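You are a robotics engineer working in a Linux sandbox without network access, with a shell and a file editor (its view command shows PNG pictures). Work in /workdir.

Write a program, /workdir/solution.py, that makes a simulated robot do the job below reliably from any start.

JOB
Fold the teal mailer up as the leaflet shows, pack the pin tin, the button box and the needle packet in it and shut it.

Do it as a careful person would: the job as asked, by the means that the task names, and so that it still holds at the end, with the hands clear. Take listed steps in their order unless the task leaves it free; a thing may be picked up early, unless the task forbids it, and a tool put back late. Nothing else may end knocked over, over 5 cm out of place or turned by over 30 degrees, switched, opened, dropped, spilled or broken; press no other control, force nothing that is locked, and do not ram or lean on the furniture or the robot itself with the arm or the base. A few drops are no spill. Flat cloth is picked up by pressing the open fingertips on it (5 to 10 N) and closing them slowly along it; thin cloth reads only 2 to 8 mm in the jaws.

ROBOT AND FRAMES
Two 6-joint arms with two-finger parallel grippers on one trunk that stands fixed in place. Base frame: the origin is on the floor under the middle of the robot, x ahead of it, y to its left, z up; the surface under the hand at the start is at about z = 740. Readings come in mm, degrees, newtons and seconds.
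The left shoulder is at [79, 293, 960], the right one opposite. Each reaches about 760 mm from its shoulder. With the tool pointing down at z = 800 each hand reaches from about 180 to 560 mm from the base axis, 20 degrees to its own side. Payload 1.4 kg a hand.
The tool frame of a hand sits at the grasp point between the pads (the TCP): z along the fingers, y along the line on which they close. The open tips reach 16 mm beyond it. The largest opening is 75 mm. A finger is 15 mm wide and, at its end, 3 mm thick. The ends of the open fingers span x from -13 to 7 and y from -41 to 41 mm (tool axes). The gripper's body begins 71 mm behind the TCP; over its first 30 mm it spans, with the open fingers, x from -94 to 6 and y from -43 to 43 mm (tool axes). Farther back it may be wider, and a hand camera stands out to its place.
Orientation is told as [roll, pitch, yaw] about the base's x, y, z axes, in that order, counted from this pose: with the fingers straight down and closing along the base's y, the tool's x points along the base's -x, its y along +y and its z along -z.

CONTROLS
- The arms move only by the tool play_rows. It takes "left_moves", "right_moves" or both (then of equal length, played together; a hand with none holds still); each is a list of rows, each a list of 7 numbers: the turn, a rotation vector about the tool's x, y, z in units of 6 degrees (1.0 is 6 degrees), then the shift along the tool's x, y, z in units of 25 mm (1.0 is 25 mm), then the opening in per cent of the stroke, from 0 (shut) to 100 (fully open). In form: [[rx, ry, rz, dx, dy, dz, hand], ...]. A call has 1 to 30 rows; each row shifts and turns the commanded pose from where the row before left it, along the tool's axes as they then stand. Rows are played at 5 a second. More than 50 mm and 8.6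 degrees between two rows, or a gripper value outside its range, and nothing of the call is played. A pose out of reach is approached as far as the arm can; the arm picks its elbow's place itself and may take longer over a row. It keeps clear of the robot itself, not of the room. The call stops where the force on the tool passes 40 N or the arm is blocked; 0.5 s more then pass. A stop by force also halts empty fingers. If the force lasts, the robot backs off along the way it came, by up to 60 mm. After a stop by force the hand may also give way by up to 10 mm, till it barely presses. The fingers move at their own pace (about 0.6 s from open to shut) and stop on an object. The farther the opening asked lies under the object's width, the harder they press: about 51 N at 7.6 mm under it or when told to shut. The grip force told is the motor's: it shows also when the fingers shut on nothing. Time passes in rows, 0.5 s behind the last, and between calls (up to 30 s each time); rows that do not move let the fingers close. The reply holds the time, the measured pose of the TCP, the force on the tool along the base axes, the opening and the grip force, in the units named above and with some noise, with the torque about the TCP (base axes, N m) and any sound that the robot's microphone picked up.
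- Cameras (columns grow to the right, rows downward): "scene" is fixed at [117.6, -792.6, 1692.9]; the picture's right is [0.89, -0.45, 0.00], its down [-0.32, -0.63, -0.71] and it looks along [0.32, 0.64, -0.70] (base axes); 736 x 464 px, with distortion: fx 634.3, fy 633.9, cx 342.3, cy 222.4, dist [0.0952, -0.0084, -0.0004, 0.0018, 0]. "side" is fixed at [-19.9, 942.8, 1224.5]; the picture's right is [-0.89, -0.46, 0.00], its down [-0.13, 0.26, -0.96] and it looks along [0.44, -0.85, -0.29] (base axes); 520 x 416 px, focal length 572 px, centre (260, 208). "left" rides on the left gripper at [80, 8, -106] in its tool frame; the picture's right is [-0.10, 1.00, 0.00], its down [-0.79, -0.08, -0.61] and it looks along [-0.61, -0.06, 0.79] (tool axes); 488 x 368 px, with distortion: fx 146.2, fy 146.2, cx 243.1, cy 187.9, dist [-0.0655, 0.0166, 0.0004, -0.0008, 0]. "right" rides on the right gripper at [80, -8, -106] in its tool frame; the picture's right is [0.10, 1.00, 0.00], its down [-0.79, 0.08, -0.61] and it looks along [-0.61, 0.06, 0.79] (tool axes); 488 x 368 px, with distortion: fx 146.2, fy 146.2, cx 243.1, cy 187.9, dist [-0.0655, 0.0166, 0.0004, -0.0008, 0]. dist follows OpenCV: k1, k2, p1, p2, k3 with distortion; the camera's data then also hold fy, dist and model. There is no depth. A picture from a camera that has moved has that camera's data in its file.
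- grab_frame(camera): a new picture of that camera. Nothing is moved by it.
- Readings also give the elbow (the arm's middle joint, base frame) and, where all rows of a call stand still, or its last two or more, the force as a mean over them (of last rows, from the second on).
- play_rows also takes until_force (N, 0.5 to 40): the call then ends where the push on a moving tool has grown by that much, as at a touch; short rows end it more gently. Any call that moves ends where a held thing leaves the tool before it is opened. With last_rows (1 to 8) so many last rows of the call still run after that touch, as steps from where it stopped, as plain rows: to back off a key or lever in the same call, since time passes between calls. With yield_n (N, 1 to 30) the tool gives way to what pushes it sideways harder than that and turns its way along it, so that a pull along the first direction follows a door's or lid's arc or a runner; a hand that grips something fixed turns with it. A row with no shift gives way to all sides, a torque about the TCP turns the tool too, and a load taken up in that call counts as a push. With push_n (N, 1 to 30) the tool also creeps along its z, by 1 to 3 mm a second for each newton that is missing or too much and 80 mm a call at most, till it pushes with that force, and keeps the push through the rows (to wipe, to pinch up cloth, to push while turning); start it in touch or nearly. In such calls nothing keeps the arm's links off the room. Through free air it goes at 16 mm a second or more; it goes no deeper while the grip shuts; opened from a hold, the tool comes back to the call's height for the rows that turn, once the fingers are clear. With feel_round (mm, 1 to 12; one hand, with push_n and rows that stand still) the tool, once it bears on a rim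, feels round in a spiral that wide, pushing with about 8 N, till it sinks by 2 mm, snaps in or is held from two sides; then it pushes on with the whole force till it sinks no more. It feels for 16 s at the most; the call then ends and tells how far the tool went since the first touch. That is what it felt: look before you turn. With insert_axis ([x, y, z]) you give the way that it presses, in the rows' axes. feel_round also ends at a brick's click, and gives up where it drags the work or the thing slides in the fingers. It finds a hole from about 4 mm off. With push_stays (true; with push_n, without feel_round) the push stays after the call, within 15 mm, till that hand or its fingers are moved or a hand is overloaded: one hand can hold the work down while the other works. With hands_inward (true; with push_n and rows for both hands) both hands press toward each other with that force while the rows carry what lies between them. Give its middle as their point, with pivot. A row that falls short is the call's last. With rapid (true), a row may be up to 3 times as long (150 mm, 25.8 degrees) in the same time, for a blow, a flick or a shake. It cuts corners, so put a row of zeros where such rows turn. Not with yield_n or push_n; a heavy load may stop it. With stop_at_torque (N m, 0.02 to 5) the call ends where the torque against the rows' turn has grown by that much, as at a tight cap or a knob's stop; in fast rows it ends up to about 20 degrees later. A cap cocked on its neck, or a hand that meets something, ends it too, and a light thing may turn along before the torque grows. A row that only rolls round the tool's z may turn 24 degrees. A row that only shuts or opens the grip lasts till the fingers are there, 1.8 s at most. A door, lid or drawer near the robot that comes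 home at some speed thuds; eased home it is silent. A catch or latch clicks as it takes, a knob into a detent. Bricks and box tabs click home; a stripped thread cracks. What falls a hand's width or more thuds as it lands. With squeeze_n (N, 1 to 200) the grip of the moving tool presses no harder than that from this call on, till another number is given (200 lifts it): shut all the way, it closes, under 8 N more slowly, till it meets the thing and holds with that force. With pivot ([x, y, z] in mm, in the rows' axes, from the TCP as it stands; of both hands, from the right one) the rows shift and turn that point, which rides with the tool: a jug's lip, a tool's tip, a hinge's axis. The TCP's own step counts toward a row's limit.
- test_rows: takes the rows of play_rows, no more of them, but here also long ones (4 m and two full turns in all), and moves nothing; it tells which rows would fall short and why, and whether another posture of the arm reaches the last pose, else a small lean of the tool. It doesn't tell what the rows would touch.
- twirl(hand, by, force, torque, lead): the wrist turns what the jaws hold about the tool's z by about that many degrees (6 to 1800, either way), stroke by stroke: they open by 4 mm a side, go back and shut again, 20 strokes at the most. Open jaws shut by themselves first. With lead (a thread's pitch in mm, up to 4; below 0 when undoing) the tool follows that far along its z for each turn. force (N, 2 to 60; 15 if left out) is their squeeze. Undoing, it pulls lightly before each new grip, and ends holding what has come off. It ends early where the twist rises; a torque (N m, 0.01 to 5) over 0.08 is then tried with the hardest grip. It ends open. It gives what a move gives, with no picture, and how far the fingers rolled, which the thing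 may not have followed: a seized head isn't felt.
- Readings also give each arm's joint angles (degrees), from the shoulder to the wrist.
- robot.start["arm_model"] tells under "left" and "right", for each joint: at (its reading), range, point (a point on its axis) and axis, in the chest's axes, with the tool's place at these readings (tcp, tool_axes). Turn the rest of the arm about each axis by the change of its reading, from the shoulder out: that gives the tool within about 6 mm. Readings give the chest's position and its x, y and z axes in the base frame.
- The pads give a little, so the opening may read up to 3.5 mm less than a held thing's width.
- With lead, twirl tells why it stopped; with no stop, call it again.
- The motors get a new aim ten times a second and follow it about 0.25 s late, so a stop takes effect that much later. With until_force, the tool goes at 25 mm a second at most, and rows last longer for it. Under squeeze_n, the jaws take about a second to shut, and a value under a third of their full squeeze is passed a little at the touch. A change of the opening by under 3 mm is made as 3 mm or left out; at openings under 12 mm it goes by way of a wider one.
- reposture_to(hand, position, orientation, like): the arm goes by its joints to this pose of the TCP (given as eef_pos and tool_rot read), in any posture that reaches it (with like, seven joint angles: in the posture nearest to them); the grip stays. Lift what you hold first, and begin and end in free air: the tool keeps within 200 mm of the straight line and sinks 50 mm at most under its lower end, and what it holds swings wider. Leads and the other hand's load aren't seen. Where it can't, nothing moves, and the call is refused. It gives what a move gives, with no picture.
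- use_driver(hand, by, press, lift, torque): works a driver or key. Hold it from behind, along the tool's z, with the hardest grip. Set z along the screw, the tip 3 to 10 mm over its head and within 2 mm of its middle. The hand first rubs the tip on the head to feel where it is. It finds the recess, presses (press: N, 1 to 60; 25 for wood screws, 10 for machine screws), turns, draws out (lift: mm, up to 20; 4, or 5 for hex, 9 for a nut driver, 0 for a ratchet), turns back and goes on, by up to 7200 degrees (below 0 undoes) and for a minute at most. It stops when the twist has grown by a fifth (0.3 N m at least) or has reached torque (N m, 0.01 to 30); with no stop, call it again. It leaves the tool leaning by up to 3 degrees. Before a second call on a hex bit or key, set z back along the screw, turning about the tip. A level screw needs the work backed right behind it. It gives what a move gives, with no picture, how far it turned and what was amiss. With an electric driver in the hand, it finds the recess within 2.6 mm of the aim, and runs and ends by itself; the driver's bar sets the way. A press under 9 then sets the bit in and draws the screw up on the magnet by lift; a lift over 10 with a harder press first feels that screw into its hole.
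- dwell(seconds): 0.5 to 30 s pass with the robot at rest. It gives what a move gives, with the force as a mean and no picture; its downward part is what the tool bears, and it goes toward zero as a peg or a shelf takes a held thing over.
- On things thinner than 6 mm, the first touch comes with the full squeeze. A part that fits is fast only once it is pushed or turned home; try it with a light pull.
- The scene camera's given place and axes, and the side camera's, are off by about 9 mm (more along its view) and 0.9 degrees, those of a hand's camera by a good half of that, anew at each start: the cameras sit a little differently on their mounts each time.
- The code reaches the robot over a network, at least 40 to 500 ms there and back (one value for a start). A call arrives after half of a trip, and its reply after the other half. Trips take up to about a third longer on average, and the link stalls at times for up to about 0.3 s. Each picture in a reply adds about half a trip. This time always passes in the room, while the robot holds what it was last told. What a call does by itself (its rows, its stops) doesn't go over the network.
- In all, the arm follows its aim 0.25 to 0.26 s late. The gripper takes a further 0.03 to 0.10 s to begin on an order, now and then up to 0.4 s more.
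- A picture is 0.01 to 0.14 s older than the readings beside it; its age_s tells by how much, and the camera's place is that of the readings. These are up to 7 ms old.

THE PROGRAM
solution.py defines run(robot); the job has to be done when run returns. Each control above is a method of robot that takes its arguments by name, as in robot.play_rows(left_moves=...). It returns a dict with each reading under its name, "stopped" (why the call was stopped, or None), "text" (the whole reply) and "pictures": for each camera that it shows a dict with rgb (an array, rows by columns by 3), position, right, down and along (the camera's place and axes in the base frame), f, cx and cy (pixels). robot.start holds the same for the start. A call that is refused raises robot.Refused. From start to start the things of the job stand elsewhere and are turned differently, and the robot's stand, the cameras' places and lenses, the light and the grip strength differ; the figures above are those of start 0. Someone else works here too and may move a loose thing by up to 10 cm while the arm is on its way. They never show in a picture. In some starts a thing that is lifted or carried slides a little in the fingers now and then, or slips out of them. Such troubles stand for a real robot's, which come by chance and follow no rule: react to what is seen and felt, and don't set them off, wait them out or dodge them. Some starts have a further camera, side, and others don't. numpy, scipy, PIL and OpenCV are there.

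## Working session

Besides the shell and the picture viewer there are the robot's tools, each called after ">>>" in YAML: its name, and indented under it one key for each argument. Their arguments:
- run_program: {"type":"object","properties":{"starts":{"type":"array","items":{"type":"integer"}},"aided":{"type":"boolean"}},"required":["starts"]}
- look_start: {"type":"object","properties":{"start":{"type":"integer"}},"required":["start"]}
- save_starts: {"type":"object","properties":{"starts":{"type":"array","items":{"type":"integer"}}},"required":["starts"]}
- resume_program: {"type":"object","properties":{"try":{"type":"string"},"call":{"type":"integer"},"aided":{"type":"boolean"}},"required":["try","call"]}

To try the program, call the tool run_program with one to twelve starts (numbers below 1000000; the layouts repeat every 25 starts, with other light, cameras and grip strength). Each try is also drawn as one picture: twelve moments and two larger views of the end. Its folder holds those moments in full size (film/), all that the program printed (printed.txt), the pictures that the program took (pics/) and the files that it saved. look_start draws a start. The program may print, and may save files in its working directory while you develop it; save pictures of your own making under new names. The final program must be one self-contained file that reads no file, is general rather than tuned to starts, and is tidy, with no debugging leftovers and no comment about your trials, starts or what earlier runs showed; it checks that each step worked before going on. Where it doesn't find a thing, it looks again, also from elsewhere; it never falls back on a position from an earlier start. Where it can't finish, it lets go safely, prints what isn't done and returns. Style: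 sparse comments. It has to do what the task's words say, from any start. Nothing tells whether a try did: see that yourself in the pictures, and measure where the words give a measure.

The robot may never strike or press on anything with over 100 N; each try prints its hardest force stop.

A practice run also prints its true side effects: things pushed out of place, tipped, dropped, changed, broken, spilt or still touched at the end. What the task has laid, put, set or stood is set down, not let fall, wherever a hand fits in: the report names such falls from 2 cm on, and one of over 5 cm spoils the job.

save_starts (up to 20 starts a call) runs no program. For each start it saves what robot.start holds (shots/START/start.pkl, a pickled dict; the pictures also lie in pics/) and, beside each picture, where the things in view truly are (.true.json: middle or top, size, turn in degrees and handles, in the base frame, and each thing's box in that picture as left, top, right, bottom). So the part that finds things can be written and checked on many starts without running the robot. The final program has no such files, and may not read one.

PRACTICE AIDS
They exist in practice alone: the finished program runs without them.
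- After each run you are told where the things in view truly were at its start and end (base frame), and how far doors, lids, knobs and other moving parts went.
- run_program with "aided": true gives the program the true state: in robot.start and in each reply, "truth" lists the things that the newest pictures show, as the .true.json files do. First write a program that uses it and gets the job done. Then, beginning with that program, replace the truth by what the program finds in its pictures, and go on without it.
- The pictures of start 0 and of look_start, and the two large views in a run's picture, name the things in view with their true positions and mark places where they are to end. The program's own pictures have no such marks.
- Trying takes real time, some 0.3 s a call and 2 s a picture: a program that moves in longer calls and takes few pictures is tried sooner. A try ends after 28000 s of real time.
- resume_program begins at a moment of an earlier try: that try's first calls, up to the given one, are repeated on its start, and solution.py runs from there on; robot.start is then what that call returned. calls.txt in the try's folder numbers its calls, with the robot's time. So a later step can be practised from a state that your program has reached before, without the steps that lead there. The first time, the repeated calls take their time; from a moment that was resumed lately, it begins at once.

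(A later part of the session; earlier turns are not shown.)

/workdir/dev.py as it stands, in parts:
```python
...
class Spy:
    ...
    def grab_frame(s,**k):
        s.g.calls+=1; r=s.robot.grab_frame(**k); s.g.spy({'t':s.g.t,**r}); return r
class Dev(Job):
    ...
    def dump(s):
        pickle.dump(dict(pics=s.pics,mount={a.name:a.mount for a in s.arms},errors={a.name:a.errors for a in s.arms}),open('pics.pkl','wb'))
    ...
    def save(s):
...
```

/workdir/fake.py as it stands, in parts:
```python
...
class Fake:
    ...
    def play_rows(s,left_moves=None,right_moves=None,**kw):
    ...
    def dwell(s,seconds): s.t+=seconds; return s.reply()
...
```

```bash
cd /workdir && cat runs/080_start109/printed.txt; grep grab_frame runs/080_start109/calls.txt | awk '{printf "%s ",$1}'; echo; ls runs/080_start109/pics | grep png | tr '\n' ' ' | sed 's/.png//g' | cut -c1-700; echo;  sed -n 110,215p runs/080_start109/calls.txt | awk '{printf "%s %.1f %s | ",$1,$2-p,substr($4,1,1); p=$2; if (NR%10==0) print ""}'; grep -A8 "^\[5\]" runs/081_start109/log.txt
```

```text
Could not fold the back wall: stopped in row 6 (left hand): the force on the tool passed its limit at 40 N (the readings are from after the stop); the commanded pose is now the measured one.
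The mailer is folded, packed and shut.
3 4 7 9 11 14 16 18 21 23 26 28 30 32 34 45 56 68 84 100 103 109 122 128 148 162 181 190 201 212 218 227 238 244 255 261 273 293 307 316 336 351 353 359 366 368 370 376 383 385 387 393 399 401 410 421 431 441 452 459 470 487 
000_left 000_right 000_scene 000_side 003_right 004_left 009_right 012_right 015_right 019_right 022_right 025_right 029_left 031_left 035_left 038_left 041_left 043_left 046_left 060_left 074_left 088_left 107_right 126_right 129_left 136_right 152_left 158_right 181_left 197_left 218_left 228_right 241_right 253_right 259_right 269_left 281_left 288_left 300_left 306_left 319_left 340_left 355_left 364_right 385_right 401_left 403_left 409_left 417_left 419_left 421_left 427_left 435_left 437_left 439_left 445_left 451_left 453_left 463_right 474_right 485_right 495_left 507_left 514_left 526_left 544_left 

110 235.8 p | 111 1.4 p | 112 1.6 p | 113 2.3 p | 114 4.2 p | 115 1.6 p | 116 1.4 p | 117 3.0 p | 118 1.4 p | 119 1.5 p | 
120 2.6 p | 121 5.6 p | 122 0.1 g | 123 3.8 p | 124 1.6 p | 125 1.3 p | 126 1.8 p | 127 4.1 p | 128 0.0 g | 129 2.6 p | 
130 6.7 p | 131 2.7 p | 132 1.8 p | 133 1.6 p | 134 1.7 p | 135 1.8 p | 136 1.4 p | 137 1.7 p | 138 2.0 p | 139 2.0 p | 
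140 1.5 p | 141 1.0 p | 142 0.8 p | 143 8.5 d | 144 3.2 p | 145 1.8 p | 146 2.2 p | 147 5.1 p | 148 0.0 g | 149 5.3 p | 
150 1.8 p | 151 2.9 p | 152 2.0 p | 153 1.7 p | 154 1.8 p | 155 1.8 p | 156 4.9 p | 157 2.0 p | 158 1.5 p | 159 1.4 p | 
160 3.2 p | 161 4.0 p | 162 0.0 g | 163 4.2 p | 164 4.4 p | 165 1.5 p | 166 1.4 p | 167 1.6 p | 168 2.9 p | 169 1.4 p | 
170 1.3 p | 171 1.0 p | 172 0.8 p | 173 0.7 p | 174 0.8 p | 175 8.5 d | 176 3.4 p | 177 1.6 p | 178 2.1 p | 179 4.7 p | 
180 4.3 p | 181 0.1 g | 182 5.2 p | 183 2.4 p | 184 1.5 p | 185 2.2 p | 186 2.7 p | 187 4.8 p | 188 1.8 p | 189 3.6 p | 
190 0.1 g | 191 3.9 p | 192 2.3 p | 193 2.6 p | 194 1.0 p | 195 1.5 p | 196 1.1 p | 197 0.8 p | 198 8.5 d | 199 4.6 p | 
200 4.2 p | 201 0.1 g | 202 7.6 p | 203 2.3 p | 204 2.7 p | 205 1.3 p | 206 1.4 p | 207 1.4 p | 208 0.9 p | 209 8.6 d | 
210 4.4 p | 211 5.8 p | 212 0.0 g | 213 3.0 p | 214 1.6 p | 215 2.1 p | [5] fold the back wall t=226 call=100 F15
  look l #20 418,-65,168 err -0.2,-1.8,0.0 mv 3
  look r #21 416,-65,168 err -2.4,-1.8,0.3 mv 2
  look r #22 417,-66,168 err -0.7,-1.5,0.5 mv 2 back -2/0 lid 2/0
  look r #23 417,-61,168 err -1.0,2.6,0.2 mv 4 back 9/8 lid 8
  push lag 0.0
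  look l #24 418,-69,168 err -1.6,-1.8,0.3 mv 8 back 87/88 lid -34/-37
[6] fold the front wall t=350 call=145 F21
  look l #25 425,-70,169 err 1.1,-0.4,0.5 mv 7 front 40/45 back 81/83
```

```bash
cd /workdir && cat > solution.py <<'E'
import pickle
def run(robot):
    s=robot.start
    print(s.get('stopped')); print(s['text'][:1500])
    pickle.dump({k:v for k,v in s.items() if k!='pictures'},open('start.pkl','wb'))
    for c in ('scene','side'):
        try: robot.grab_frame(camera=c)
        except robot.Refused: pass
E
```

```text
(no output)
```

>>> resume_program:
  try: "080_start109"
  call: 115
  aided: true

```text
start 109: the program ran to its end; ended at 247 s after 2 calls; force stops 1, the hardest at 40 N; side effects: parcel is still touched; picture: runs/082_start109/film.png
truly, at the start (base frame, mm): teal mailer middle [365.0, -244.0, 741.0], turned 118.0 degrees; pin tin middle [501.0, 20.0, 748.0], turned -77.0 degrees; teal mailer inside top [361.0, -246.0, 743.0], turned 118.0 degrees; button box middle [406.0, -28.0, 748.0], turned 75.0 degrees; needle packet middle [312.0, 29.0, 748.0], turned 97.0 degrees; teal mailer back wall middle [299.0, -278.0, 741.0], turned to -0.0 degrees (shut 90.0, open 0.0); teal mailer right back ear middle [257.0, -193.0, 741.0], turned to 0.0 degrees (shut 90.0, open 0.0); teal mailer right outer wall middle [316.0, -150.0, 741.0], turned to -0.0 degrees (shut 90.0, open 0.0); teal mailer front wall middle [430.0, -210.0, 741.0], turned to 0.0 degrees (shut 90.0, open 0.0); teal mailer right wall top middle [301.0, -123.0, 741.0], turned to -0.0 degrees (shut 90.0, open 0.0); teal mailer lid middle [235.0, -312.0, 741.0], turned to -0.0 degrees (shut 90.0, open 0.0); teal mailer right front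 ear middle [385.0, -126.0, 741.0], turned to -0.0 degrees (shut 90.0, open 0.0); teal mailer right lid wing middle [195.0, -235.0, 741.0], turned to 0.0 degrees (shut 90.0, open 0.0); teal mailer left back ear middle [345.0, -361.0, 741.0], turned to 0.0 degrees (shut 90.0, open 0.0); teal mailer left outer wall middle [414.0, -338.0, 741.0], turned to -0.0 degrees (shut 90.0, open 0.0); teal mailer right inner wall middle [287.0, -96.0, 741.0], turned to -0.0 degrees (shut 90.0, open 0.0)
truly, at the end (base frame, mm): teal mailer middle [420.0, -43.0, 741.0], turned 170.0 degrees; pin tin middle [508.0, 144.0, 748.0], turned -1.0 degrees; teal mailer inside top [419.0, -47.0, 743.0], turned 170.0 degrees; button box middle [316.0, 146.0, 748.0], turned 89.0 degrees; needle packet middle [389.0, 145.0, 748.0], turned 179.0 degrees; teal mailer front wall middle [432.0, 30.0, 742.0], turned to 1.3 degrees (shut 90.0, open 0.0); teal mailer tuck flap middle [384.0, -248.0, 784.0], turned to 1.0 degrees (shut 90.0, open 0.0); teal mailer right front ear middle [338.0, 45.0, 742.0], turned to 0.1 degrees (shut 90.0, open 0.0); teal mailer back wall middle [407.0, -116.0, 745.0], turned to 7.3 degrees (shut 90.0, open 0.0); teal mailer right outer wall middle [315.0, -25.0, 742.0], turned to 0.2 degrees (shut 90.0, open 0.0); teal mailer left front ear middle [525.0, 13.0, 742.0], turned to 0.0 degrees (shut 90.0, open 0.0); teal mailer left outer wall middle [524.0, -61.0, 742.0], turned to 0.2 degrees (shut 90.0, open 0.0); teal mailer lid middle [395.0, -184.0, 763.0], turned to 10.9 degrees (shut 90.0, open 0.0); teal mailer right wall top middle [285.0, -19.0, 742.0], turned to 0.5 degrees (shut 90.0, open 0.0); teal mailer right back ear middle [314.0, -98.0, 745.0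], turned to 0.1 degrees (shut 90.0, open 0.0); teal mailer left back ear middle [501.0, -130.0, 745.0], turned to 0.2 degrees (shut 90.0, open 0.0)
truly, parts that move: teal mailer back wall turns from 90 (shut) to 0 (open) degrees: -0 at the start, -0 to 32 on the way, 7.3 at the end; teal mailer right back ear turns from 90 (shut) to 0 (open) degrees: 0 at the start, 0 to 0.1 on the way, 0.1 at the end; teal mailer right outer wall turns from 90 (shut) to 0 (open) degrees: -0 at the start, -0.1 to 0.2 on the way, 0.2 at the end; teal mailer front wall turns from 90 (shut) to 0 (open) degrees: 0 at the start, 0 to 1.3 on the way, 1.3 at the end; teal mailer right wall top turns from 90 (shut) to 0 (open) degrees: -0 at the start, -0 to 0.5 on the way, 0.5 at the end; teal mailer lid turns from 90 (shut) to 0 (open) degrees: -0 at the start, -0 to 34.3 on the way, 10.9 at the end; teal mailer right front ear turns from 90 (shut) to 0 (open) degrees: -0 at the start, -0 to 0.1 on the way, 0.1 at the end; teal mailer right lid wing turns from 90 (shut) to 0 (open) degrees: 0 at the start, 0 to 0.3 on the way, 0.3 at the end
stopped in row 6 (left hand): the force on the tool passed its limit at 40 N (the readings are from after the stop); the commanded pose is now the measured one
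t: 246.9
left_eef_pos: [421.5, -7.9, 761.1]
left_tool_rot: [-32.1, 2.7, -11.5]
left_contact_force: [-0.2, -0.3, 2.8]
left_wrist_torque: [-0.04, 0.02, 0.01]
left_gripper_width: 0.0
left_finger_force: 0.0
left_joint angles: [28.3, 61.4, 0.0, 69.1, 41.7, 58.7, 19.8]
left_elbow: [281.9, 179.8, 1086.1]
right_eef_pos: [387.4, -237.3, 885.2]
right_tool_rot: [46.9, -10.2, -18.1]
right_contact_force: [0.5, -1.6, -0.4]
right_wrist_torque: [0.02, -0.01, 0.0]
right_gripper_width: 0.0
right_finger_force: 44.5
right_joint angles: [-10.9, 14.3, 0.0, 123.2, 25.0, 44.9, 10.1]
right_elbow: [143.9, -316.0, 1216.1]
left joints allow a turn about the tool's z of: [140.0, -100.0]
right joints allow a turn about the tool's z of: [110.0, -130.0]
chest position: [-0.1, 0.0, 960.0]
chest axes: [[1.0, 0.0, 0.0], [0.0, 1.0, 0.0], [0.0, 0.0, 1.0]]
stops so far: 1, the hardest at 40 N
stopped in row 6 (left hand): the force on the tool passed its limit at 40 N (the readings are from after the stop); the commanded pose is now the measured one
```

>>> resume_program:
  try: "080_start121"
  call: 348
  aided: true

```text
start 121: the program ran to its end; ended at 832 s after 2 calls; force stops 1, the hardest at 40 N; side effects: parcel front is still touched; picture: runs/083_start121/film.png
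truly, at the start (base frame, mm): teal mailer middle [273.0, -124.0, 741.0], turned -98.0 degrees; pin tin middle [339.0, 127.0, 748.0], turned 3.0 degrees; teal mailer inside top [277.0, -124.0, 743.0], turned -98.0 degrees; button box middle [434.0, 53.0, 748.0], turned -173.0 degrees; needle packet middle [441.0, 133.0, 748.0], turned -112.0 degrees; teal mailer right back ear middle [331.0, -228.0, 741.0], turned to 0.0 degrees (shut 90.0, open 0.0); teal mailer back wall middle [346.0, -134.0, 741.0], turned to -0.0 degrees (shut 90.0, open 0.0); teal mailer right lid wing middle [406.0, -231.0, 741.0], turned to 0.0 degrees (shut 90.0, open 0.0); teal mailer right outer wall middle [258.0, -229.0, 741.0], turned to -0.0 degrees (shut 90.0, open 0.0); teal mailer lid middle [418.0, -145.0, 741.0], turned to -0.0 degrees (shut 90.0, open 0.0); teal mailer right wall top middle [253.0, -259.0, 741.0], turned to -0.0 degrees (shut 90.0, open 0.0); teal mailer right inner wall middle [249.0, -289.0, 741.0], turned to -0.0 degrees (shut 90.0, open 0.0); teal mailer tuck flap middle [486.0, -155.0, 741.0], turned to -0.0 degrees (shut 90.0, open 0.0); teal mailer right front ear middle [188.0, -207.0, 741.0], turned to -0.0 degrees (shut 90.0, open 0.0); teal mailer left back ear middle [358.0, -40.0, 741.0], turned to 0.0 degrees (shut 90.0, open 0.0); teal mailer left lid wing middle [430.0, -59.0, 741.0], turned to 0.0 degrees (shut 90.0, open 0.0)
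truly, at the end (base frame, mm): teal mailer middle [391.0, -35.0, 752.0], turned 93.0 degrees; pin tin middle [507.0, 187.0, 748.0], turned 1.0 degrees; teal mailer inside top [387.0, -35.0, 753.0], turned 93.0 degrees; button box middle [313.0, 184.0, 748.0], turned -89.0 degrees; needle packet middle [429.0, 188.0, 748.0], turned 0.0 degrees; teal mailer front wall middle [437.0, -29.0, 779.0], turned to 90.0 degrees (shut 90.0, open 0.0); teal mailer right front ear middle [413.0, 44.0, 770.0], turned to 89.4 degrees (shut 90.0, open 0.0); teal mailer left inner wall middle [400.0, -200.0, 770.0], turned to 0.2 degrees (shut 90.0, open 0.0); teal mailer right inner wall middle [387.0, 39.0, 772.0], turned to 86.0 degrees (shut 90.0, open 0.0); teal mailer right wall top middle [386.0, 46.0, 799.0], turned to 93.3 degrees (shut 90.0, open 0.0); teal mailer right outer wall middle [386.0, 46.0, 771.0], turned to 89.5 degrees (shut 90.0, open 0.0); teal mailer left wall top middle [399.0, -171.0, 767.0], turned to 0.0 degrees (shut 90.0, open 0.0); teal mailer right back ear middle [359.0, 41.0, 770.0], turned to 89.4 degrees (shut 90.0, open 0.0); teal mailer back wall middle [344.0, -35.0, 780.0], turned to 88.8 degrees (shut 90.0, open 0.0); teal mailer left outer wall middle [397.0, -140.0, 763.0], turned to 0.3 degrees (shut 90.0, open 0.0); teal mailer left front ear middle [422.0, -104.0, 785.0], turned to 91.8 degrees (shut 90.0, open 0.0)
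truly, parts that move: teal mailer right back ear turns from 90 (shut) to 0 (open) degrees: 0 at the start, -55.4 to 151.8 on the way, 89.4 at the end; teal mailer back wall turns from 90 (shut) to 0 (open) degrees: -0 at the start, -0 to 153.8 on the way, 88.8 at the end; teal mailer right lid wing turns from 90 (shut) to 0 (open) degrees: 0 at the start, 0 to 0.3 on the way, 0.2 at the end; teal mailer right outer wall turns from 90 (shut) to 0 (open) degrees: -0 at the start, -0 to 90.5 on the way, 89.5 at the end; teal mailer lid turns from 90 (shut) to 0 (open) degrees: -0 at the start, -78.5 to 30.3 on the way, -40.6 at the end; teal mailer right wall top turns from 90 (shut) to 0 (open) degrees: -0 at the start, -0 to 98.1 on the way, 93.3 at the end; teal mailer right inner wall turns from 90 (shut) to 0 (open) degrees: -0 at the start, -0 to 110.5 on the way, 86 at the end; teal mailer tuck flap turns from 90 (shut) to 0 (open) degrees: -0 at the start, -0.1 to 5.5 on the way, 0.4 at the end
stopped in row 10 (right hand): the force on the tool passed its limit at 40 N (the readings are from after the stop); the commanded pose is now the measured one
t: 831.9
left_eef_pos: [437.6, 7.4, 792.0]
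left_tool_rot: [4.1, -56.6, -91.4]
left_contact_force: [-0.1, 0.8, -0.4]
left_wrist_torque: [0.04, 0.0, 0.02]
left_gripper_width: 2.7
left_finger_force: 50.8
left_joint angles: [25.8, 40.2, 0.0, 109.8, -6.7, 43.3, -47.0]
left_elbow: [231.0, 217.1, 1161.9]
right_eef_pos: [415.7, -239.7, 760.7]
right_tool_rot: [47.9, 6.0, -0.9]
right_contact_force: [-1.2, 0.7, 0.5]
right_wrist_torque: [0.05, 0.02, -0.01]
right_gripper_width: 0.0
right_finger_force: 0.0
right_joint angles: [-8.9, 57.1, 0.0, 87.4, 50.0, 43.5, -11.6]
right_elbow: [299.0, -337.0, 1103.0]
left joints allow a turn about the tool's z of: [70.0, -170.0]
right joints allow a turn about the tool's z of: [130.0, -110.0]
chest position: [-0.0, 0.2, 960.0]
chest axes: [[1.0, 0.0, 0.0], [0.0, 1.0, 0.0], [0.0, 0.0, 1.0]]
stops so far: 1, the hardest at 40 N
stopped in row 10 (right hand): the force on the tool passed its limit at 40 N (the readings are from after the stop); the commanded pose is now the measured one
```

```bash
cd /workdir && ls runs/082_start109/pics runs/083_start121/pics | tail -30; python3 -c "
from PIL import Image
import glob
fs=[sorted(glob.glob(f'runs/{r}/pics/*_{c}.png'))[-1] for r in ('082_start109','083_start121') for c in ('scene','side') if glob.glob(f'runs/{r}/pics/*_{c}.png')]
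print(fs)
im=Image.new('RGB',(736*2,464*2))
for i,k in enumerate(fs): im.paste(Image.open(k),(736*(i%2),464*(i//2)))
im.save('tmp/m.png')
"
```

```text
runs/082_start109/pics:
145_scene.json
145_scene.png
146_side.json
146_side.png

runs/083_start121/pics:
400_scene.json
400_scene.png
401_side.json
401_side.png
['runs/082_start109/pics/145_scene.png', 'runs/082_start109/pics/146_side.png', 'runs/083_start121/pics/400_scene.png', 'runs/083_start121/pics/401_side.png']
```

View /workdir/tmp/m.png

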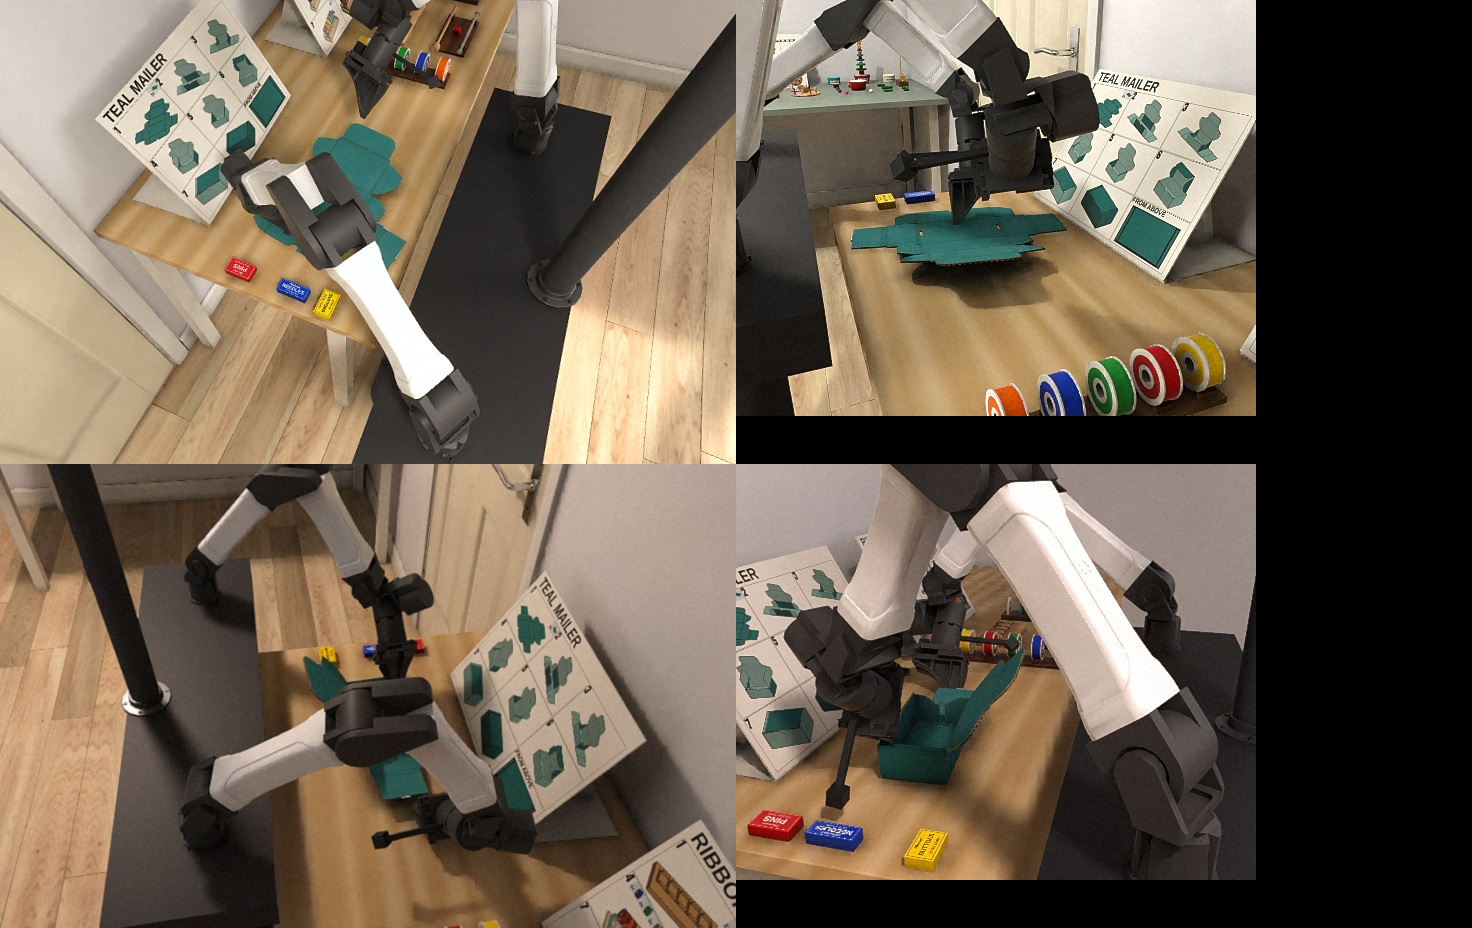

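```bash
cd /workdir && cat > solution.py <<'E'
import numpy as np
from scipy.spatial.transform import Rotation as R
def show(r,h): print(r['t'],r[h+'_eef_pos'],r[h+'_tool_rot'],r[h+'_contact_force'],r[h+'_wrist_torque'],r['stopped'])
def run(robot):
    s=robot.start
    if s['t']<500:
        show(s,'left'); show(s,'right')
        for i in range(2): show(robot.dwell(seconds=1),'left')
        return
    M=(R.from_euler('xyz',s['right_tool_rot'],degrees=True)*R.from_euler('y',180,degrees=True)).as_matrix()
    def go(d,n=1):
        v=M.T@np.array(d,float)/25/n
        r=robot.play_rows(right_moves=[[0,0,0,*v,0]]*n+[[0]*7]); show(r,'right')
    go([0,-10,8],2)
    for i in range(8): go([0,0,-2])
    go([0,0,12],2)
E
```

```text
(no output)
```

>>> resume_program:
  try: "080_start121"
  call: 348
  aided: true

```text
start 121: the program ran to its end; ended at 842 s after 10 calls; force stops 1, the hardest at 40 N; side effects: parcel front is still touched; picture: runs/084_start121/film.png
truly, at the start (base frame, mm): teal mailer middle [273.0, -124.0, 741.0], turned -98.0 degrees; pin tin middle [339.0, 127.0, 748.0], turned 3.0 degrees; teal mailer inside top [277.0, -124.0, 743.0], turned -98.0 degrees; button box middle [434.0, 53.0, 748.0], turned -173.0 degrees; needle packet middle [441.0, 133.0, 748.0], turned -112.0 degrees; teal mailer right back ear middle [331.0, -228.0, 741.0], turned to 0.0 degrees (shut 90.0, open 0.0); teal mailer back wall middle [346.0, -134.0, 741.0], turned to -0.0 degrees (shut 90.0, open 0.0); teal mailer right lid wing middle [406.0, -231.0, 741.0], turned to 0.0 degrees (shut 90.0, open 0.0); teal mailer right outer wall middle [258.0, -229.0, 741.0], turned to -0.0 degrees (shut 90.0, open 0.0); teal mailer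 lid middle [418.0, -145.0, 741.0], turned to -0.0 degrees (shut 90.0, open 0.0); teal mailer right wall top middle [253.0, -259.0, 741.0], turned to -0.0 degrees (shut 90.0, open 0.0); teal mailer right inner wall middle [249.0, -289.0, 741.0], turned to -0.0 degrees (shut 90.0, open 0.0); teal mailer tuck flap middle [486.0, -155.0, 741.0], turned to -0.0 degrees (shut 90.0, open 0.0); teal mailer right front ear middle [188.0, -207.0, 741.0], turned to -0.0 degrees (shut 90.0, open 0.0); teal mailer left back ear middle [358.0, -40.0, 741.0], turned to 0.0 degrees (shut 90.0, open 0.0); teal mailer left lid wing middle [430.0, -59.0, 741.0], turned to 0.0 degrees (shut 90.0, open 0.0)
truly, at the end (base frame, mm): teal mailer middle [391.0, -35.0, 752.0], turned 93.0 degrees; pin tin middle [507.0, 187.0, 748.0], turned 1.0 degrees; button box middle [313.0, 184.0, 748.0], turned -89.0 degrees; needle packet middle [429.0, 188.0, 748.0], turned 0.0 degrees; teal mailer front wall middle [437.0, -29.0, 779.0], turned to 90.0 degrees (shut 90.0, open 0.0); teal mailer left inner wall middle [401.0, -200.0, 770.0], turned to 0.2 degrees (shut 90.0, open 0.0); teal mailer right inner wall middle [387.0, 39.0, 772.0], turned to 86.0 degrees (shut 90.0, open 0.0); teal mailer right wall top middle [386.0, 46.0, 799.0], turned to 93.3 degrees (shut 90.0, open 0.0); teal mailer right outer wall middle [386.0, 46.0, 771.0], turned to 89.5 degrees (shut 90.0, open 0.0); teal mailer left wall top middle [399.0, -170.0, 766.0], turned to 0.0 degrees (shut 90.0, open 0.0); teal mailer back wall middle [344.0, -34.0, 780.0], turned to 88.8 degrees (shut 90.0, open 0.0); teal mailer left outer wall middle [397.0, -140.0, 763.0], turned to 0.3 degrees (shut 90.0, open 0.0); teal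 mailer left front ear middle [422.0, -104.0, 785.0], turned to 91.8 degrees (shut 90.0, open 0.0); teal mailer left back ear middle [368.0, -108.0, 786.0], turned to 90.7 degrees (shut 90.0, open 0.0); teal mailer lid middle [313.0, -30.0, 840.0], turned to -40.6 degrees (shut 90.0, open 0.0); teal mailer right lid wing middle [308.0, 56.0, 831.0], turned to 0.2 degrees (shut 90.0, open 0.0)
truly, parts that move: teal mailer right back ear turns from 90 (shut) to 0 (open) degrees: 0 at the start, 0 to 0 on the way, 0 at the end; teal mailer back wall turns from 90 (shut) to 0 (open) degrees: -0 at the start, -0 to 88.8 on the way, 88.8 at the end; teal mailer right lid wing turns from 90 (shut) to 0 (open) degrees: 0 at the start, 0 to 0.2 on the way, 0.2 at the end; teal mailer right outer wall turns from 90 (shut) to 0 (open) degrees: -0 at the start, -0 to 89.5 on the way, 89.5 at the end; teal mailer lid turns from 90 (shut) to 0 (open) degrees: -0 at the start, -40.6 to -0 on the way, -40.6 at the end; teal mailer right wall top turns from 90 (shut) to 0 (open) degrees: -0 at the start, -0 to 93.3 on the way, 93.3 at the end; teal mailer right inner wall turns from 90 (shut) to 0 (open) degrees: -0 at the start, -0 to 86 on the way, 86 at the end; teal mailer tuck flap turns from 90 (shut) to 0 (open) degrees: -0 at the start, -0 to -0 on the way, -0 at the end
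833.0 [415.7, -250.9, 764.7] [47.4, 5.9, -0.8] [0.1, -0.2, -0.6] [0.01, -0.03, -0.03] None
834.0 [415.4, -250.0, 764.7] [47.4, 6.0, -0.7] [1.8, 0.0, -0.9] [0.04, 0.03, -0.01] None
835.0 [415.9, -250.5, 764.3] [47.4, 5.9, -0.8] [-1.5, 0.3, 0.1] [0.04, -0.01, 0.02] None
836.0 [415.9, -250.5, 763.5] [47.4, 5.8, -0.8] [-1.2, 0.6, 1.6] [0.03, 0.01, 0.0] None
837.0 [415.8, -250.4, 760.0] [47.4, 6.0, -0.8] [-0.9, 1.1, 0.1] [0.03, 0.0, 0.02] None
838.0 [416.0, -250.8, 758.8] [47.4, 5.9, -0.8] [1.8, -0.2, 2.3] [-0.02, 0.04, 0.0] None
839.0 [416.0, -250.5, 758.5] [47.6, 6.2, -0.9] [-2.6, -0.1, 2.7] [-0.04, 0.04, 0.03] None
840.0 [416.1, -249.9, 758.3] [48.1, 6.3, -1.0] [-2.1, -0.1, 3.8] [-0.01, -0.02, 0.02] None
841.0 [415.7, -249.3, 757.9] [48.4, 6.3, -1.1] [0.9, -2.8, 4.8] [0.0, -0.01, 0.0] None
842.2 [415.7, -250.4, 763.0] [47.6, 5.8, -0.9] [2.5, -0.2, -1.2] [0.0, 0.0, -0.05] None
```

>>> resume_program:
  try: "080_start109"
  call: 113
  aided: true

```text
start 109: the program ran to its end; ended at 244 s after 2 calls; force stops 0; side effects: parcel is still touched; parcel flap is still touched; picture: runs/085_start109/film.png
truly, at the start (base frame, mm): teal mailer middle [365.0, -244.0, 741.0], turned 118.0 degrees; pin tin middle [501.0, 20.0, 748.0], turned -77.0 degrees; teal mailer inside top [361.0, -246.0, 743.0], turned 118.0 degrees; button box middle [406.0, -28.0, 748.0], turned 75.0 degrees; needle packet middle [312.0, 29.0, 748.0], turned 97.0 degrees; teal mailer back wall middle [299.0, -278.0, 741.0], turned to -0.0 degrees (shut 90.0, open 0.0); teal mailer right back ear middle [257.0, -193.0, 741.0], turned to 0.0 degrees (shut 90.0, open 0.0); teal mailer right outer wall middle [316.0, -150.0, 741.0], turned to -0.0 degrees (shut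 90.0, open 0.0); teal mailer front wall middle [430.0, -210.0, 741.0], turned to 0.0 degrees (shut 90.0, open 0.0); teal mailer right wall top middle [301.0, -123.0, 741.0], turned to -0.0 degrees (shut 90.0, open 0.0); teal mailer lid middle [235.0, -312.0, 741.0], turned to -0.0 degrees (shut 90.0, open 0.0); teal mailer right front ear middle [385.0, -126.0, 741.0], turned to -0.0 degrees (shut 90.0, open 0.0); teal mailer right lid wing middle [195.0, -235.0, 741.0], turned to 0.0 degrees (shut 90.0, open 0.0); teal mailer left back ear middle [345.0, -361.0, 741.0], turned to 0.0 degrees (shut 90.0, open 0.0); teal mailer left outer wall middle [414.0, -338.0, 741.0], turned to -0.0 degrees (shut 90.0, open 0.0); teal mailer right inner wall middle [287.0, -96.0, 741.0], turned to -0.0 degrees (shut 90.0, open 0.0)
truly, at the end (base frame, mm): teal mailer middle [420.0, -42.0, 741.0], turned 170.0 degrees; pin tin middle [508.0, 144.0, 748.0], turned -1.0 degrees; teal mailer inside top [419.0, -46.0, 743.0], turned 170.0 degrees; button box middle [316.0, 146.0, 748.0], turned 89.0 degrees; needle packet middle [389.0, 145.0, 748.0], turned 179.0 degrees; teal mailer tuck flap middle [384.0, -254.0, 744.0], turned to 0.4 degrees (shut 90.0, open 0.0); teal mailer front wall middle [432.0, 30.0, 741.0], turned to 0.0 degrees (shut 90.0, open 0.0); teal mailer lid middle [396.0, -187.0, 743.0], turned to 0.5 degrees (shut 90.0, open 0.0); teal mailer right front ear middle [338.0, 45.0, 742.0], turned to 0.1 degrees (shut 90.0, open 0.0); teal mailer left front ear middle [526.0, 13.0, 742.0], turned to 0.0 degrees (shut 90.0, open 0.0); teal mailer back wall middle [408.0, -115.0, 742.0], turned to 0.4 degrees (shut 90.0, open 0.0); teal mailer right outer wall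 middle [315.0, -25.0, 742.0], turned to 0.1 degrees (shut 90.0, open 0.0); teal mailer left outer wall middle [524.0, -60.0, 742.0], turned to 0.0 degrees (shut 90.0, open 0.0); teal mailer left lid wing middle [481.0, -201.0, 743.0], turned to 0.0 degrees (shut 90.0, open 0.0); teal mailer right lid wing middle [310.0, -172.0, 743.0], turned to 0.3 degrees (shut 90.0, open 0.0); teal mailer right wall top middle [285.0, -20.0, 742.0], turned to 0.5 degrees (shut 90.0, open 0.0)
truly, parts that move: teal mailer back wall turns from 90 (shut) to 0 (open) degrees: -0 at the start, -0 to 0.4 on the way, 0.4 at the end; teal mailer right back ear turns from 90 (shut) to 0 (open) degrees: 0 at the start, 0 to 0.1 on the way, 0.1 at the end; teal mailer right outer wall turns from 90 (shut) to 0 (open) degrees: -0 at the start, -0.1 to 0.1 on the way, 0.1 at the end; teal mailer front wall turns from 90 (shut) to 0 (open) degrees: 0 at the start, 0 to 0.1 on the way, 0 at the end; teal mailer right wall top turns from 90 (shut) to 0 (open) degrees: -0 at the start, -0 to 0.5 on the way, 0.5 at the end; teal mailer lid turns from 90 (shut) to 0 (open) degrees: -0 at the start, -0 to 0.5 on the way, 0.5 at the end; teal mailer right front ear turns from 90 (shut) to 0 (open) degrees: -0 at the start, -0 to 0.1 on the way, 0.1 at the end; teal mailer right lid wing turns from 90 (shut) to 0 (open) degrees: 0 at the start, 0 to 0.3 on the way, 0.3 at the end
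241.1 [422.6, -4.0, 756.4] [-30.5, 2.9, -11.5] [1.0, 3.9, 22.0] [-0.09, -0.11, 0.03] None
241.1 [383.4, -276.1, 763.1] [-2.3, -14.7, -10.1] [-0.9, -3.1, -1.4] [-0.05, -0.02, 0.01] None
242.7 [422.6, -4.0, 756.4] [-30.5, 2.9, -11.5] [1.1, 4.5, 20.9] [-0.13, -0.14, 0.04] None
244.2 [422.6, -4.0, 756.4] [-30.5, 2.9, -11.5] [1.2, 5.2, 21.1] [-0.07, -0.14, 0.01] None
```

>>> resume_program:
  try: "080_start109"
  call: 114
  aided: false

```text
start 109: the program ran to its end; ended at 248 s after 2 calls; force stops 0; side effects: parcel is still touched; parcel flap is still touched; picture: runs/086_start109/film.png
truly, at the start (base frame, mm): teal mailer middle [365.0, -244.0, 741.0], turned 118.0 degrees; pin tin middle [501.0, 20.0, 748.0], turned -77.0 degrees; teal mailer inside top [361.0, -246.0, 743.0], turned 118.0 degrees; button box middle [406.0, -28.0, 748.0], turned 75.0 degrees; needle packet middle [312.0, 29.0, 748.0], turned 97.0 degrees; teal mailer back wall middle [299.0, -278.0, 741.0], turned to -0.0 degrees (shut 90.0, open 0.0); teal mailer right back ear middle [257.0, -193.0, 741.0], turned to 0.0 degrees (shut 90.0, open 0.0); teal mailer right outer wall middle [316.0, -150.0, 741.0], turned to -0.0 degrees (shut 90.0, open 0.0); teal mailer front wall middle [430.0, -210.0, 741.0], turned to 0.0 degrees (shut 90.0, open 0.0); teal mailer right wall top middle [301.0, -123.0, 741.0], turned to -0.0 degrees (shut 90.0, open 0.0); teal mailer lid middle [235.0, -312.0, 741.0], turned to -0.0 degrees (shut 90.0, open 0.0); teal mailer right front ear middle [385.0, -126.0, 741.0], turned to -0.0 degrees (shut 90.0, open 0.0); teal mailer right lid wing middle [195.0, -235.0, 741.0], turned to 0.0 degrees (shut 90.0, open 0.0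); teal mailer left back ear middle [345.0, -361.0, 741.0], turned to 0.0 degrees (shut 90.0, open 0.0); teal mailer left outer wall middle [414.0, -338.0, 741.0], turned to -0.0 degrees (shut 90.0, open 0.0); teal mailer right inner wall middle [287.0, -96.0, 741.0], turned to -0.0 degrees (shut 90.0, open 0.0)
truly, at the end (base frame, mm): teal mailer middle [420.0, -42.0, 741.0], turned 171.0 degrees; pin tin middle [508.0, 144.0, 748.0], turned -1.0 degrees; teal mailer inside top [419.0, -46.0, 743.0], turned 171.0 degrees; button box middle [316.0, 146.0, 748.0], turned 89.0 degrees; needle packet middle [389.0, 145.0, 748.0], turned 179.0 degrees; teal mailer tuck flap middle [398.0, -176.0, 876.0], turned to 6.6 degrees (shut 90.0, open 0.0); teal mailer front wall middle [432.0, 30.0, 741.0], turned to 0.0 degrees (shut 90.0, open 0.0); teal mailer right front ear middle [338.0, 45.0, 742.0], turned to 0.1 degrees (shut 90.0, open 0.0); teal mailer lid middle [402.0, -152.0, 812.0], turned to 34.3 degrees (shut 90.0, open 0.0); teal mailer back wall middle [408.0, -111.0, 756.0], turned to 32.1 degrees (shut 90.0, open 0.0); teal mailer left front ear middle [525.0, 13.0, 742.0], turned to 0.0 degrees (shut 90.0, open 0.0); teal mailer right outer wall middle [315.0, -25.0, 742.0], turned to 0.1 degrees (shut 90.0, open 0.0); teal mailer left lid wing middle [487.0, -166.0, 812.0], turned to 0.0 degrees (shut 90.0, open 0.0); teal mailer right lid wing middle [316.0, -138.0, 812.0], turned to 0.3 degrees (shut 90.0, open 0.0); teal mailer right back ear middle [315.0, -94.0, 755.0], turned to 0.1 degrees (shut 90.0, open 0.0); teal mailer right wall top middle [285.0, -20.0, 742.0], turned to 0.5 degrees (shut 90.0, open 0.0)
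truly, parts that move: teal mailer back wall turns from 90 (shut) to 0 (open) degrees: -0 at the start, -0 to 32.1 on the way, 32.1 at the end; teal mailer right back ear turns from 90 (shut) to 0 (open) degrees: 0 at the start, 0 to 0.1 on the way, 0.1 at the end; teal mailer right outer wall turns from 90 (shut) to 0 (open) degrees: -0 at the start, -0 to 0.1 on the way, 0.1 at the end; teal mailer front wall turns from 90 (shut) to 0 (open) degrees: 0 at the start, 0 to 0 on the way, 0 at the end; teal mailer right wall top turns from 90 (shut) to 0 (open) degrees: -0 at the start, -0 to 0.5 on the way, 0.5 at the end; teal mailer lid turns from 90 (shut) to 0 (open) degrees: -0 at the start, -0 to 34.3 on the way, 34.3 at the end; teal mailer right front ear turns from 90 (shut) to 0 (open) degrees: -0 at the start, -0 to 0.1 on the way, 0.1 at the end; teal mailer right lid wing turns from 90 (shut) to 0 (open) degrees: 0 at the start, 0 to 0.3 on the way, 0.3 at the end
245.3 [422.6, -4.0, 756.4] [-30.6, 2.9, -11.5] [1.3, 3.2, 21.7] [-0.1, -0.1, 0.05] None
245.3 [395.1, -194.8, 908.7] [47.7, -10.5, -18.1] [-0.9, -2.4, -1.2] [0.03, 0.0, -0.02] None
246.8 [422.6, -4.1, 756.4] [-30.6, 2.8, -11.5] [1.6, 4.4, 22.1] [-0.08, -0.1, 0.05] None
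248.4 [422.6, -4.1, 756.5] [-30.6, 2.8, -11.5] [1.4, 3.1, 21.1] [-0.1, -0.08, 0.02] None
```

```bash
cd /workdir && ./trc 081_start109 102 132 | cut -c1-170
```

```text
102 travel:821 l 9,33,133 d2,0,1 F2,-1,-1 w0.0 r 14,366,162 d-1,0,-2 F-2,1,0 w0.0
104 travel:821 l -3,-26,73 d-3,-1,1 F0,1,1 w0.0 r 12,364,162 d-1,0,-2 F-1,1,0 w0.0
105 pin_floor:1299 l 0,-25,6 d0,0,-4 F-3,1,-2 w0.0
106 press_floor:1304 l -1,-23,2 d-1,2,4 F3,-2,6 w0.0
107 press_floor:1306 l -0,-25,-1 d-1,16,20 F-2,-3,20 w0.0
108 travel:821 r 49,117,82 d3,-0,-4 F2,0,1 w0.0
110 travel:821 l -3,-25,-1 d-1,16,20 F-1,-3,19 w0.0 r -7,251,51 d0,1,0 F-1,-1,0 w0.0
111 fold_back_wall:1541 r -6,249,7 d1,-1,-2 F0,1,0 w0.0
112 fold_back_wall:1542 r -6,251,-4 d1,1,-1 F2,0,7 w0.0
113 fold_back_wall:1544 r -5,238,-0 d2,5,-0 F-1,1,-2 w0.0
114 fold_back_wall:1545 r -9,141,151 d-2,-1,0 F-2,-1,-1 w0.0
115 fold_back_wall:1546 r -6,272,75 d1,-1,-1 F2,-1,-0 w0.0
116 travel:821 r -45,165,128 d1,-2,-1 F-2,1,-0 w0.0
118 travel:821 l -1,-25,-1 d-1,17,20 F-1,-3,19 w0.0 r -8,249,52 d-2,-1,1 F-2,0,0 w0.0
119 fold_back_wall:1541 r -7,251,10 d-0,1,0 F1,-1,1 w0.0
120 fold_back_wall:1542 r -7,248,-3 d0,-1,-0 F0,-0,2 w0.0
121 fold_back_wall:1544 r -7,238,-0 d0,7,0 F0,2,-2 w0.0
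122 fold_back_wall:1545 r -9,143,147 d-2,1,-2 F-0,2,-2 w0.0 back=34 lid=30 tuck=6
123 fold_back_wall:1546 r -6,273,73 d1,1,-3 F2,-1,1 w0.0 back=8 tuck=1
124 travel:821 r -36,62,170 d-2,-1,2 F-2,-1,0 w0.0
126 fold_back_wall:1548 l -4,-20,15 d-2,2,3 F-2,1,-1 w0.0 r -36,68,167 d-1,1,-1 F2,0,-0 w0.0
127 travel:821 r 10,250,69 d1,1,-3 F2,-0,1 w50.5 lid=10
128 take_lid:1519 r -5,164,29 d2,-2,-0 F1,0,1 w32.4
129 grip_card:1314 r -5,163,31 d2,-3,2 F1,1,2 w2.2 back=11 lid=20 box-1,4,-0,5
130 press_floor:1304 l -3,-19,3 d-1,3,3 F-1,-2,5 w0.0 back=7 box-1,3,-0,0
131 press_floor:1306 l -2,-21,-1 d-1,16,20 F-1,-2,20 w0.0
132 push:1382 l -3,-20,-1 d-1,17,20 F-1,-1,18 w0.0 r -5,155,59 d1,2,-7 F-0,-1,-4 w2.2 back=25 lid=9
```

```bash
cd /workdir && cat > solution.py <<'E'
import numpy as np
from scipy.spatial.transform import Rotation as R
def show(r,h): print(r['t'],r[h+'_eef_pos'],r[h+'_tool_rot'],r[h+'_contact_force'],r['stopped'])
def run(robot):
    s=robot.start
    M=(R.from_euler('xyz',s['right_tool_rot'],degrees=True)*R.from_euler('y',180,degrees=True)).as_matrix()
    v=M.T@np.array([-1.7,-9.5,-6])/25
    r=robot.play_rows(right_moves=[[0,0,0,*v,0]]*9,left_moves=[[0]*7]*9); show(r,'left'); show(r,'right')
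    for i in range(2): r=robot.dwell(seconds=1); show(r,'left')
E
```

```text
(no output)
```

>>> resume_program:
  try: "080_start109"
  call: 114
  aided: true

```text
start 109: the program ran to its end; ended at 251 s after 3 calls; force stops 0; side effects: parcel is still touched; picture: runs/087_start109/film.png
truly, at the start (base frame, mm): teal mailer middle [365.0, -244.0, 741.0], turned 118.0 degrees; pin tin middle [501.0, 20.0, 748.0], turned -77.0 degrees; teal mailer inside top [361.0, -246.0, 743.0], turned 118.0 degrees; button box middle [406.0, -28.0, 748.0], turned 75.0 degrees; needle packet middle [312.0, 29.0, 748.0], turned 97.0 degrees; teal mailer back wall middle [299.0, -278.0, 741.0], turned to -0.0 degrees (shut 90.0, open 0.0); teal mailer right back ear middle [257.0, -193.0, 741.0], turned to 0.0 degrees (shut 90.0, open 0.0); teal mailer right outer wall middle [316.0, -150.0, 741.0], turned to -0.0 degrees (shut 90.0, open 0.0); teal mailer front wall middle [430.0, -210.0, 741.0], turned to 0.0 degrees (shut 90.0, open 0.0); teal mailer right wall top middle [301.0, -123.0, 741.0], turned to -0.0 degrees (shut 90.0, open 0.0); teal mailer lid middle [235.0, -312.0, 741.0], turned to -0.0 degrees (shut 90.0, open 0.0); teal mailer right front ear middle [385.0, -126.0, 741.0], turned to -0.0 degrees (shut 90.0, open 0.0); teal mailer right lid wing middle [195.0, -235.0, 741.0], turned to 0.0 degrees (shut 90.0, open 0.0); teal mailer left back ear middle [345.0, -361.0, 741.0], turned to 0.0 degrees (shut 90.0, open 0.0); teal mailer left outer wall middle [414.0, -338.0, 741.0], turned to -0.0 degrees (shut 90.0, open 0.0); teal mailer right inner wall middle [287.0, -96.0, 741.0], turned to -0.0 degrees (shut 90.0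, open 0.0)
truly, at the end (base frame, mm): teal mailer middle [420.0, -43.0, 741.0], turned 170.0 degrees; pin tin middle [508.0, 144.0, 748.0], turned -1.0 degrees; teal mailer inside top [419.0, -47.0, 743.0], turned 170.0 degrees; button box middle [316.0, 146.0, 748.0], turned 89.0 degrees; needle packet middle [389.0, 145.0, 748.0], turned 179.0 degrees; teal mailer front wall middle [432.0, 30.0, 742.0], turned to 0.6 degrees (shut 90.0, open 0.0); teal mailer tuck flap middle [385.0, -248.0, 787.0], turned to 1.1 degrees (shut 90.0, open 0.0); teal mailer right front ear middle [338.0, 45.0, 742.0], turned to 0.1 degrees (shut 90.0, open 0.0); teal mailer left front ear middle [525.0, 13.0, 742.0], turned to 0.0 degrees (shut 90.0, open 0.0); teal mailer back wall middle [407.0, -116.0, 745.0], turned to 7.8 degrees (shut 90.0, open 0.0); teal mailer right outer wall middle [315.0, -25.0, 742.0], turned to 0.1 degrees (shut 90.0, open 0.0); teal mailer left outer wall middle [524.0, -61.0, 742.0], turned to 0.1 degrees (shut 90.0, open 0.0); teal mailer lid middle [396.0, -184.0, 764.0], turned to 11.4 degrees (shut 90.0, open 0.0); teal mailer right wall top middle [285.0, -20.0, 742.0], turned to 0.5 degrees (shut 90.0, open 0.0); teal mailer right back ear middle [314.0, -98.0, 745.0], turned to 0.1 degrees (shut 90.0, open 0.0); teal mailer left wall top middle [555.0, -66.0, 742.0], turned to -0.1 degrees (shut 90.0, open 0.0)
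truly, parts that move: teal mailer back wall turns from 90 (shut) to 0 (open) degrees: -0 at the start, -0 to 32 on the way, 7.8 at the end; teal mailer right back ear turns from 90 (shut) to 0 (open) degrees: 0 at the start, 0 to 0.1 on the way, 0.1 at the end; teal mailer right outer wall turns from 90 (shut) to 0 (open) degrees: -0 at the start, -0 to 0.1 on the way, 0.1 at the end; teal mailer front wall turns from 90 (shut) to 0 (open) degrees: 0 at the start, 0 to 0.6 on the way, 0.6 at the end; teal mailer right wall top turns from 90 (shut) to 0 (open) degrees: -0 at the start, -0 to 0.5 on the way, 0.5 at the end; teal mailer lid turns from 90 (shut) to 0 (open) degrees: -0 at the start, -0 to 34.3 on the way, 11.4 at the end; teal mailer right front ear turns from 90 (shut) to 0 (open) degrees: -0 at the start, -0 to 0.1 on the way, 0.1 at the end; teal mailer right lid wing turns from 90 (shut) to 0 (open) degrees: 0 at the start, 0 to 0.3 on the way, 0.3 at the end
247.6 [422.5, -4.4, 756.4] [-30.7, 2.6, -11.6] [1.4, 3.6, 21.5] None
247.6 [382.9, -278.9, 856.6] [48.0, -11.1, -18.7] [-2.2, 1.5, 1.4] None
249.2 [422.4, -4.4, 756.4] [-30.7, 2.6, -11.6] [1.7, 4.3, 20.7] None
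250.7 [422.4, -4.4, 756.4] [-30.7, 2.6, -11.6] [2.4, 3.6, 21.1] None
```

```bash
cd /workdir && for r in 081_start114 081_start121; do tail -22 runs/$r/trace.txt | cut -c1-190; grep -A12 "^\[20\]" runs/$r/log.txt | cut -c1-150; done; grep -h -A4 "^\[20\]" runs/07[5-9]*/log.txt | grep "lid " | grep -o "lid [0-9/-]*" | tr '\n' ';'
```

```text
496 travel:821 l 281,45,164 d0,2,1 F-0,-2,0 w72.3 r -311,150,163 d-1,-1,-1 F0,1,0 w43.5
497 travel:821 l 280,44,164 d-1,1,1 F-1,0,0 w72.3 r -8,74,74 d-2,3,-2 F1,-0,1 w0.0
498 shut:1859 r -6,63,26 d-0,-1,0 F-0,1,1 w0.0
499 shut:1860 r -6,49,27 d-0,-2,1 F0,2,1 w0.0 box0,-3,-0,0
500 travel:821 l 39,5,190 d-1,1,1 F-0,-0,-1 w72.3
501 shut:1867 l 40,5,158 d-0,1,-1 F1,0,0 w72.3
502 shut:1868 l 9,-5,127 d-1,1,-0 F2,1,1 w72.3
503 shut:1870 l 10,-15,125 d0,-2,0 F1,1,-0 w72.3
504 shut:1872 l 7,-4,117 d-3,-10,4 F1,-1,2 w30.7 lid=33 tuck=110
505 shut:1875 l 8,-30,74 d-2,-6,2 F-0,2,2 w27.2 lid=72 tuck=114
506 shut:1876 l 8,-34,78 d-2,5,4 F-0,-2,3 w54.7 lid=67 tuck=104
507 shut:1877 l 7,-43,59 d-3,2,3 F1,2,3 w54.7 lid=91 tuck=89 box-2,-4,-1,0
508 shut:1879 l 8,-41,54 d-20,-7,17 F1,-2,14 w54.7
509 shut:1880 l 8,-45,130 d-2,-1,4 F-0,2,0 w54.7
510 shut:1881
511 travel:821 l 17,44,176 d-2,2,-1 F-1,-1,0 w54.7
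513 withdraw:1892 l 18,47,177 d-1,-0,0 F1,0,0 w68.8 r -4,53,26 d-1,-2,0 F-0,-0,0 w0.0
514 travel:821 l 284,49,164 d1,1,1 F-0,-2,0 w68.8
515 withdraw:1892 l 283,49,164 d0,2,1 F1,-0,1 w68.8 r -5,50,28 d-1,-3,1 F1,0,1 w0.0 lid=88 tuck=92
516 withdraw:1895 r -39,61,47 d-1,-2,1 F0,-2,-2 w0.0 lid=77 tuck=100
517 withdraw:1895 r -47,61,104 d-1,-4,3 F0,-0,-1 w0.0
518 travel:821 r -310,149,161 d-2,-4,-3 F0,2,1 w0.0
[20] shut the lid t=1201 call=475 F13
  FAULT shut
  look l #60 423,12,100 err -0.3,-2.0,0.4 mv 10 lid 28/26 tuck 82/84
!! Could not shut the lid: test.
  look l #61 423,14,100 err -0.5,0.0,0.4 mv 2
  look l #62 426,12,100 err -0.6,-0.7,1.1 mv 4 lid 82/91 tuck 90/89
!! The mailer is folded, packed and shut.
525 travel:821 l 271,15,162 d0,-1,-2 F1,0,1 w72.4 r -317,132,164 d0,0,1 F-1,-1,-0 w43.5
526 travel:821 l 270,15,161 d-1,-1,-2 F1,1,-0 w72.4 r -2,74,74 d4,3,-2 F-0,-0,1 w0.0
527 shut:1859 r -10,63,24 d-4,-1,-2 F0,1,1 w0.0
528 shut:1860 r -6,51,26 d-0,-1,-0 F-0,-0,0 w0.0 box0,-3,-0,0
529 travel:821 l 34,7,191 d-3,0,-1 F-0,-0,0 w72.4
530 shut:1867 l 38,6,161 d2,-1,-2 F-1,-0,1 w72.4
531 shut:1868 l 10,-4,128 d-0,1,-0 F2,1,-0 w72.4
532 shut:1870 l 11,-13,125 d1,-2,-0 F1,1,0 w72.6
533 shut:1872 l 8,-3,117 d-2,-11,4 F1,-0,0 w30.4 lid=30 tuck=116 box-0,-7,-3,0
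534 shut:1875 l 8,-30,75 d-2,-6,4 F1,3,3 w27.7 lid=68 tuck=123
535 shut:1876 l 9,-37,76 d-1,3,2 F-0,-0,2 w54.9 tuck=105
536 shut:1877 l 9,-44,58 d-1,1,3 F2,3,4 w54.9 lid=89 tuck=90
537 shut:1879 l 11,-42,53 d-17,-7,15 F-2,-1,14 w54.7 lid=92 tuck=88
538 shut:1880 l 8,-47,128 d-2,-2,3 F-0,-1,-0 w54.7
539 shut:1881
540 travel:821 l 42,35,208 d-2,1,1 F-1,-2,0 w54.7
542 withdraw:1892 l 40,42,208 d-1,2,-0 F-0,-1,-0 w68.8 r -8,53,26 d-0,-1,0 F1,0,0 w0.0
543 travel:821 l 271,32,167 d0,1,3 F-0,1,-1 w68.8
544 withdraw:1892 l 271,31,163 d-0,0,-0 F0,1,0 w68.8 r -8,51,27 d-0,-2,1 F0,1,1 w0.0 tuck=90
545 withdraw:1895 r -43,60,48 d-1,-1,2 F1,-1,-2 w0.0 lid=75 tuck=101
546 withdraw:1895 r -52,61,105 d-2,-2,4 F-0,0,-2 w0.0
547 travel:821 r -328,117,163 d-5,-5,-0 F-0,-1,0 w0.0
[20] shut the lid t=1245 call=504 F12
  FAULT shut
  look l #64 399,-34,101 err 0.0,-0.6,0.1 mv 15 lid 24/22 tuck 83/86
!! Could not shut the lid: test.
  look l #65 398,-33,101 err -1.0,-0.1,0.1 mv 1
  look l #66 401,-33,99 err -2.7,-0.9,0.7 mv 3 lid 87/91 tuck 85/89
!! The mailer is folded, packed and shut.
lid ;lid 83/91;lid ;lid 92/91;lid ;lid 81/91;lid ;lid 90/91;lid ;lid 30/27;lid ;lid 82/91;lid ;lid 82/91;lid ;lid 80/91;lid ;lid 88/91;lid ;lid 81/91;lid ;lid 89/91;lid ;lid 81/91;lid ;lid 79/91;lid ;lid 27/24;lid ;lid 90/91;lid ;lid 92/91;lid ;lid 83/91;lid ;lid 89/91;lid ;lid 27/24;
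```

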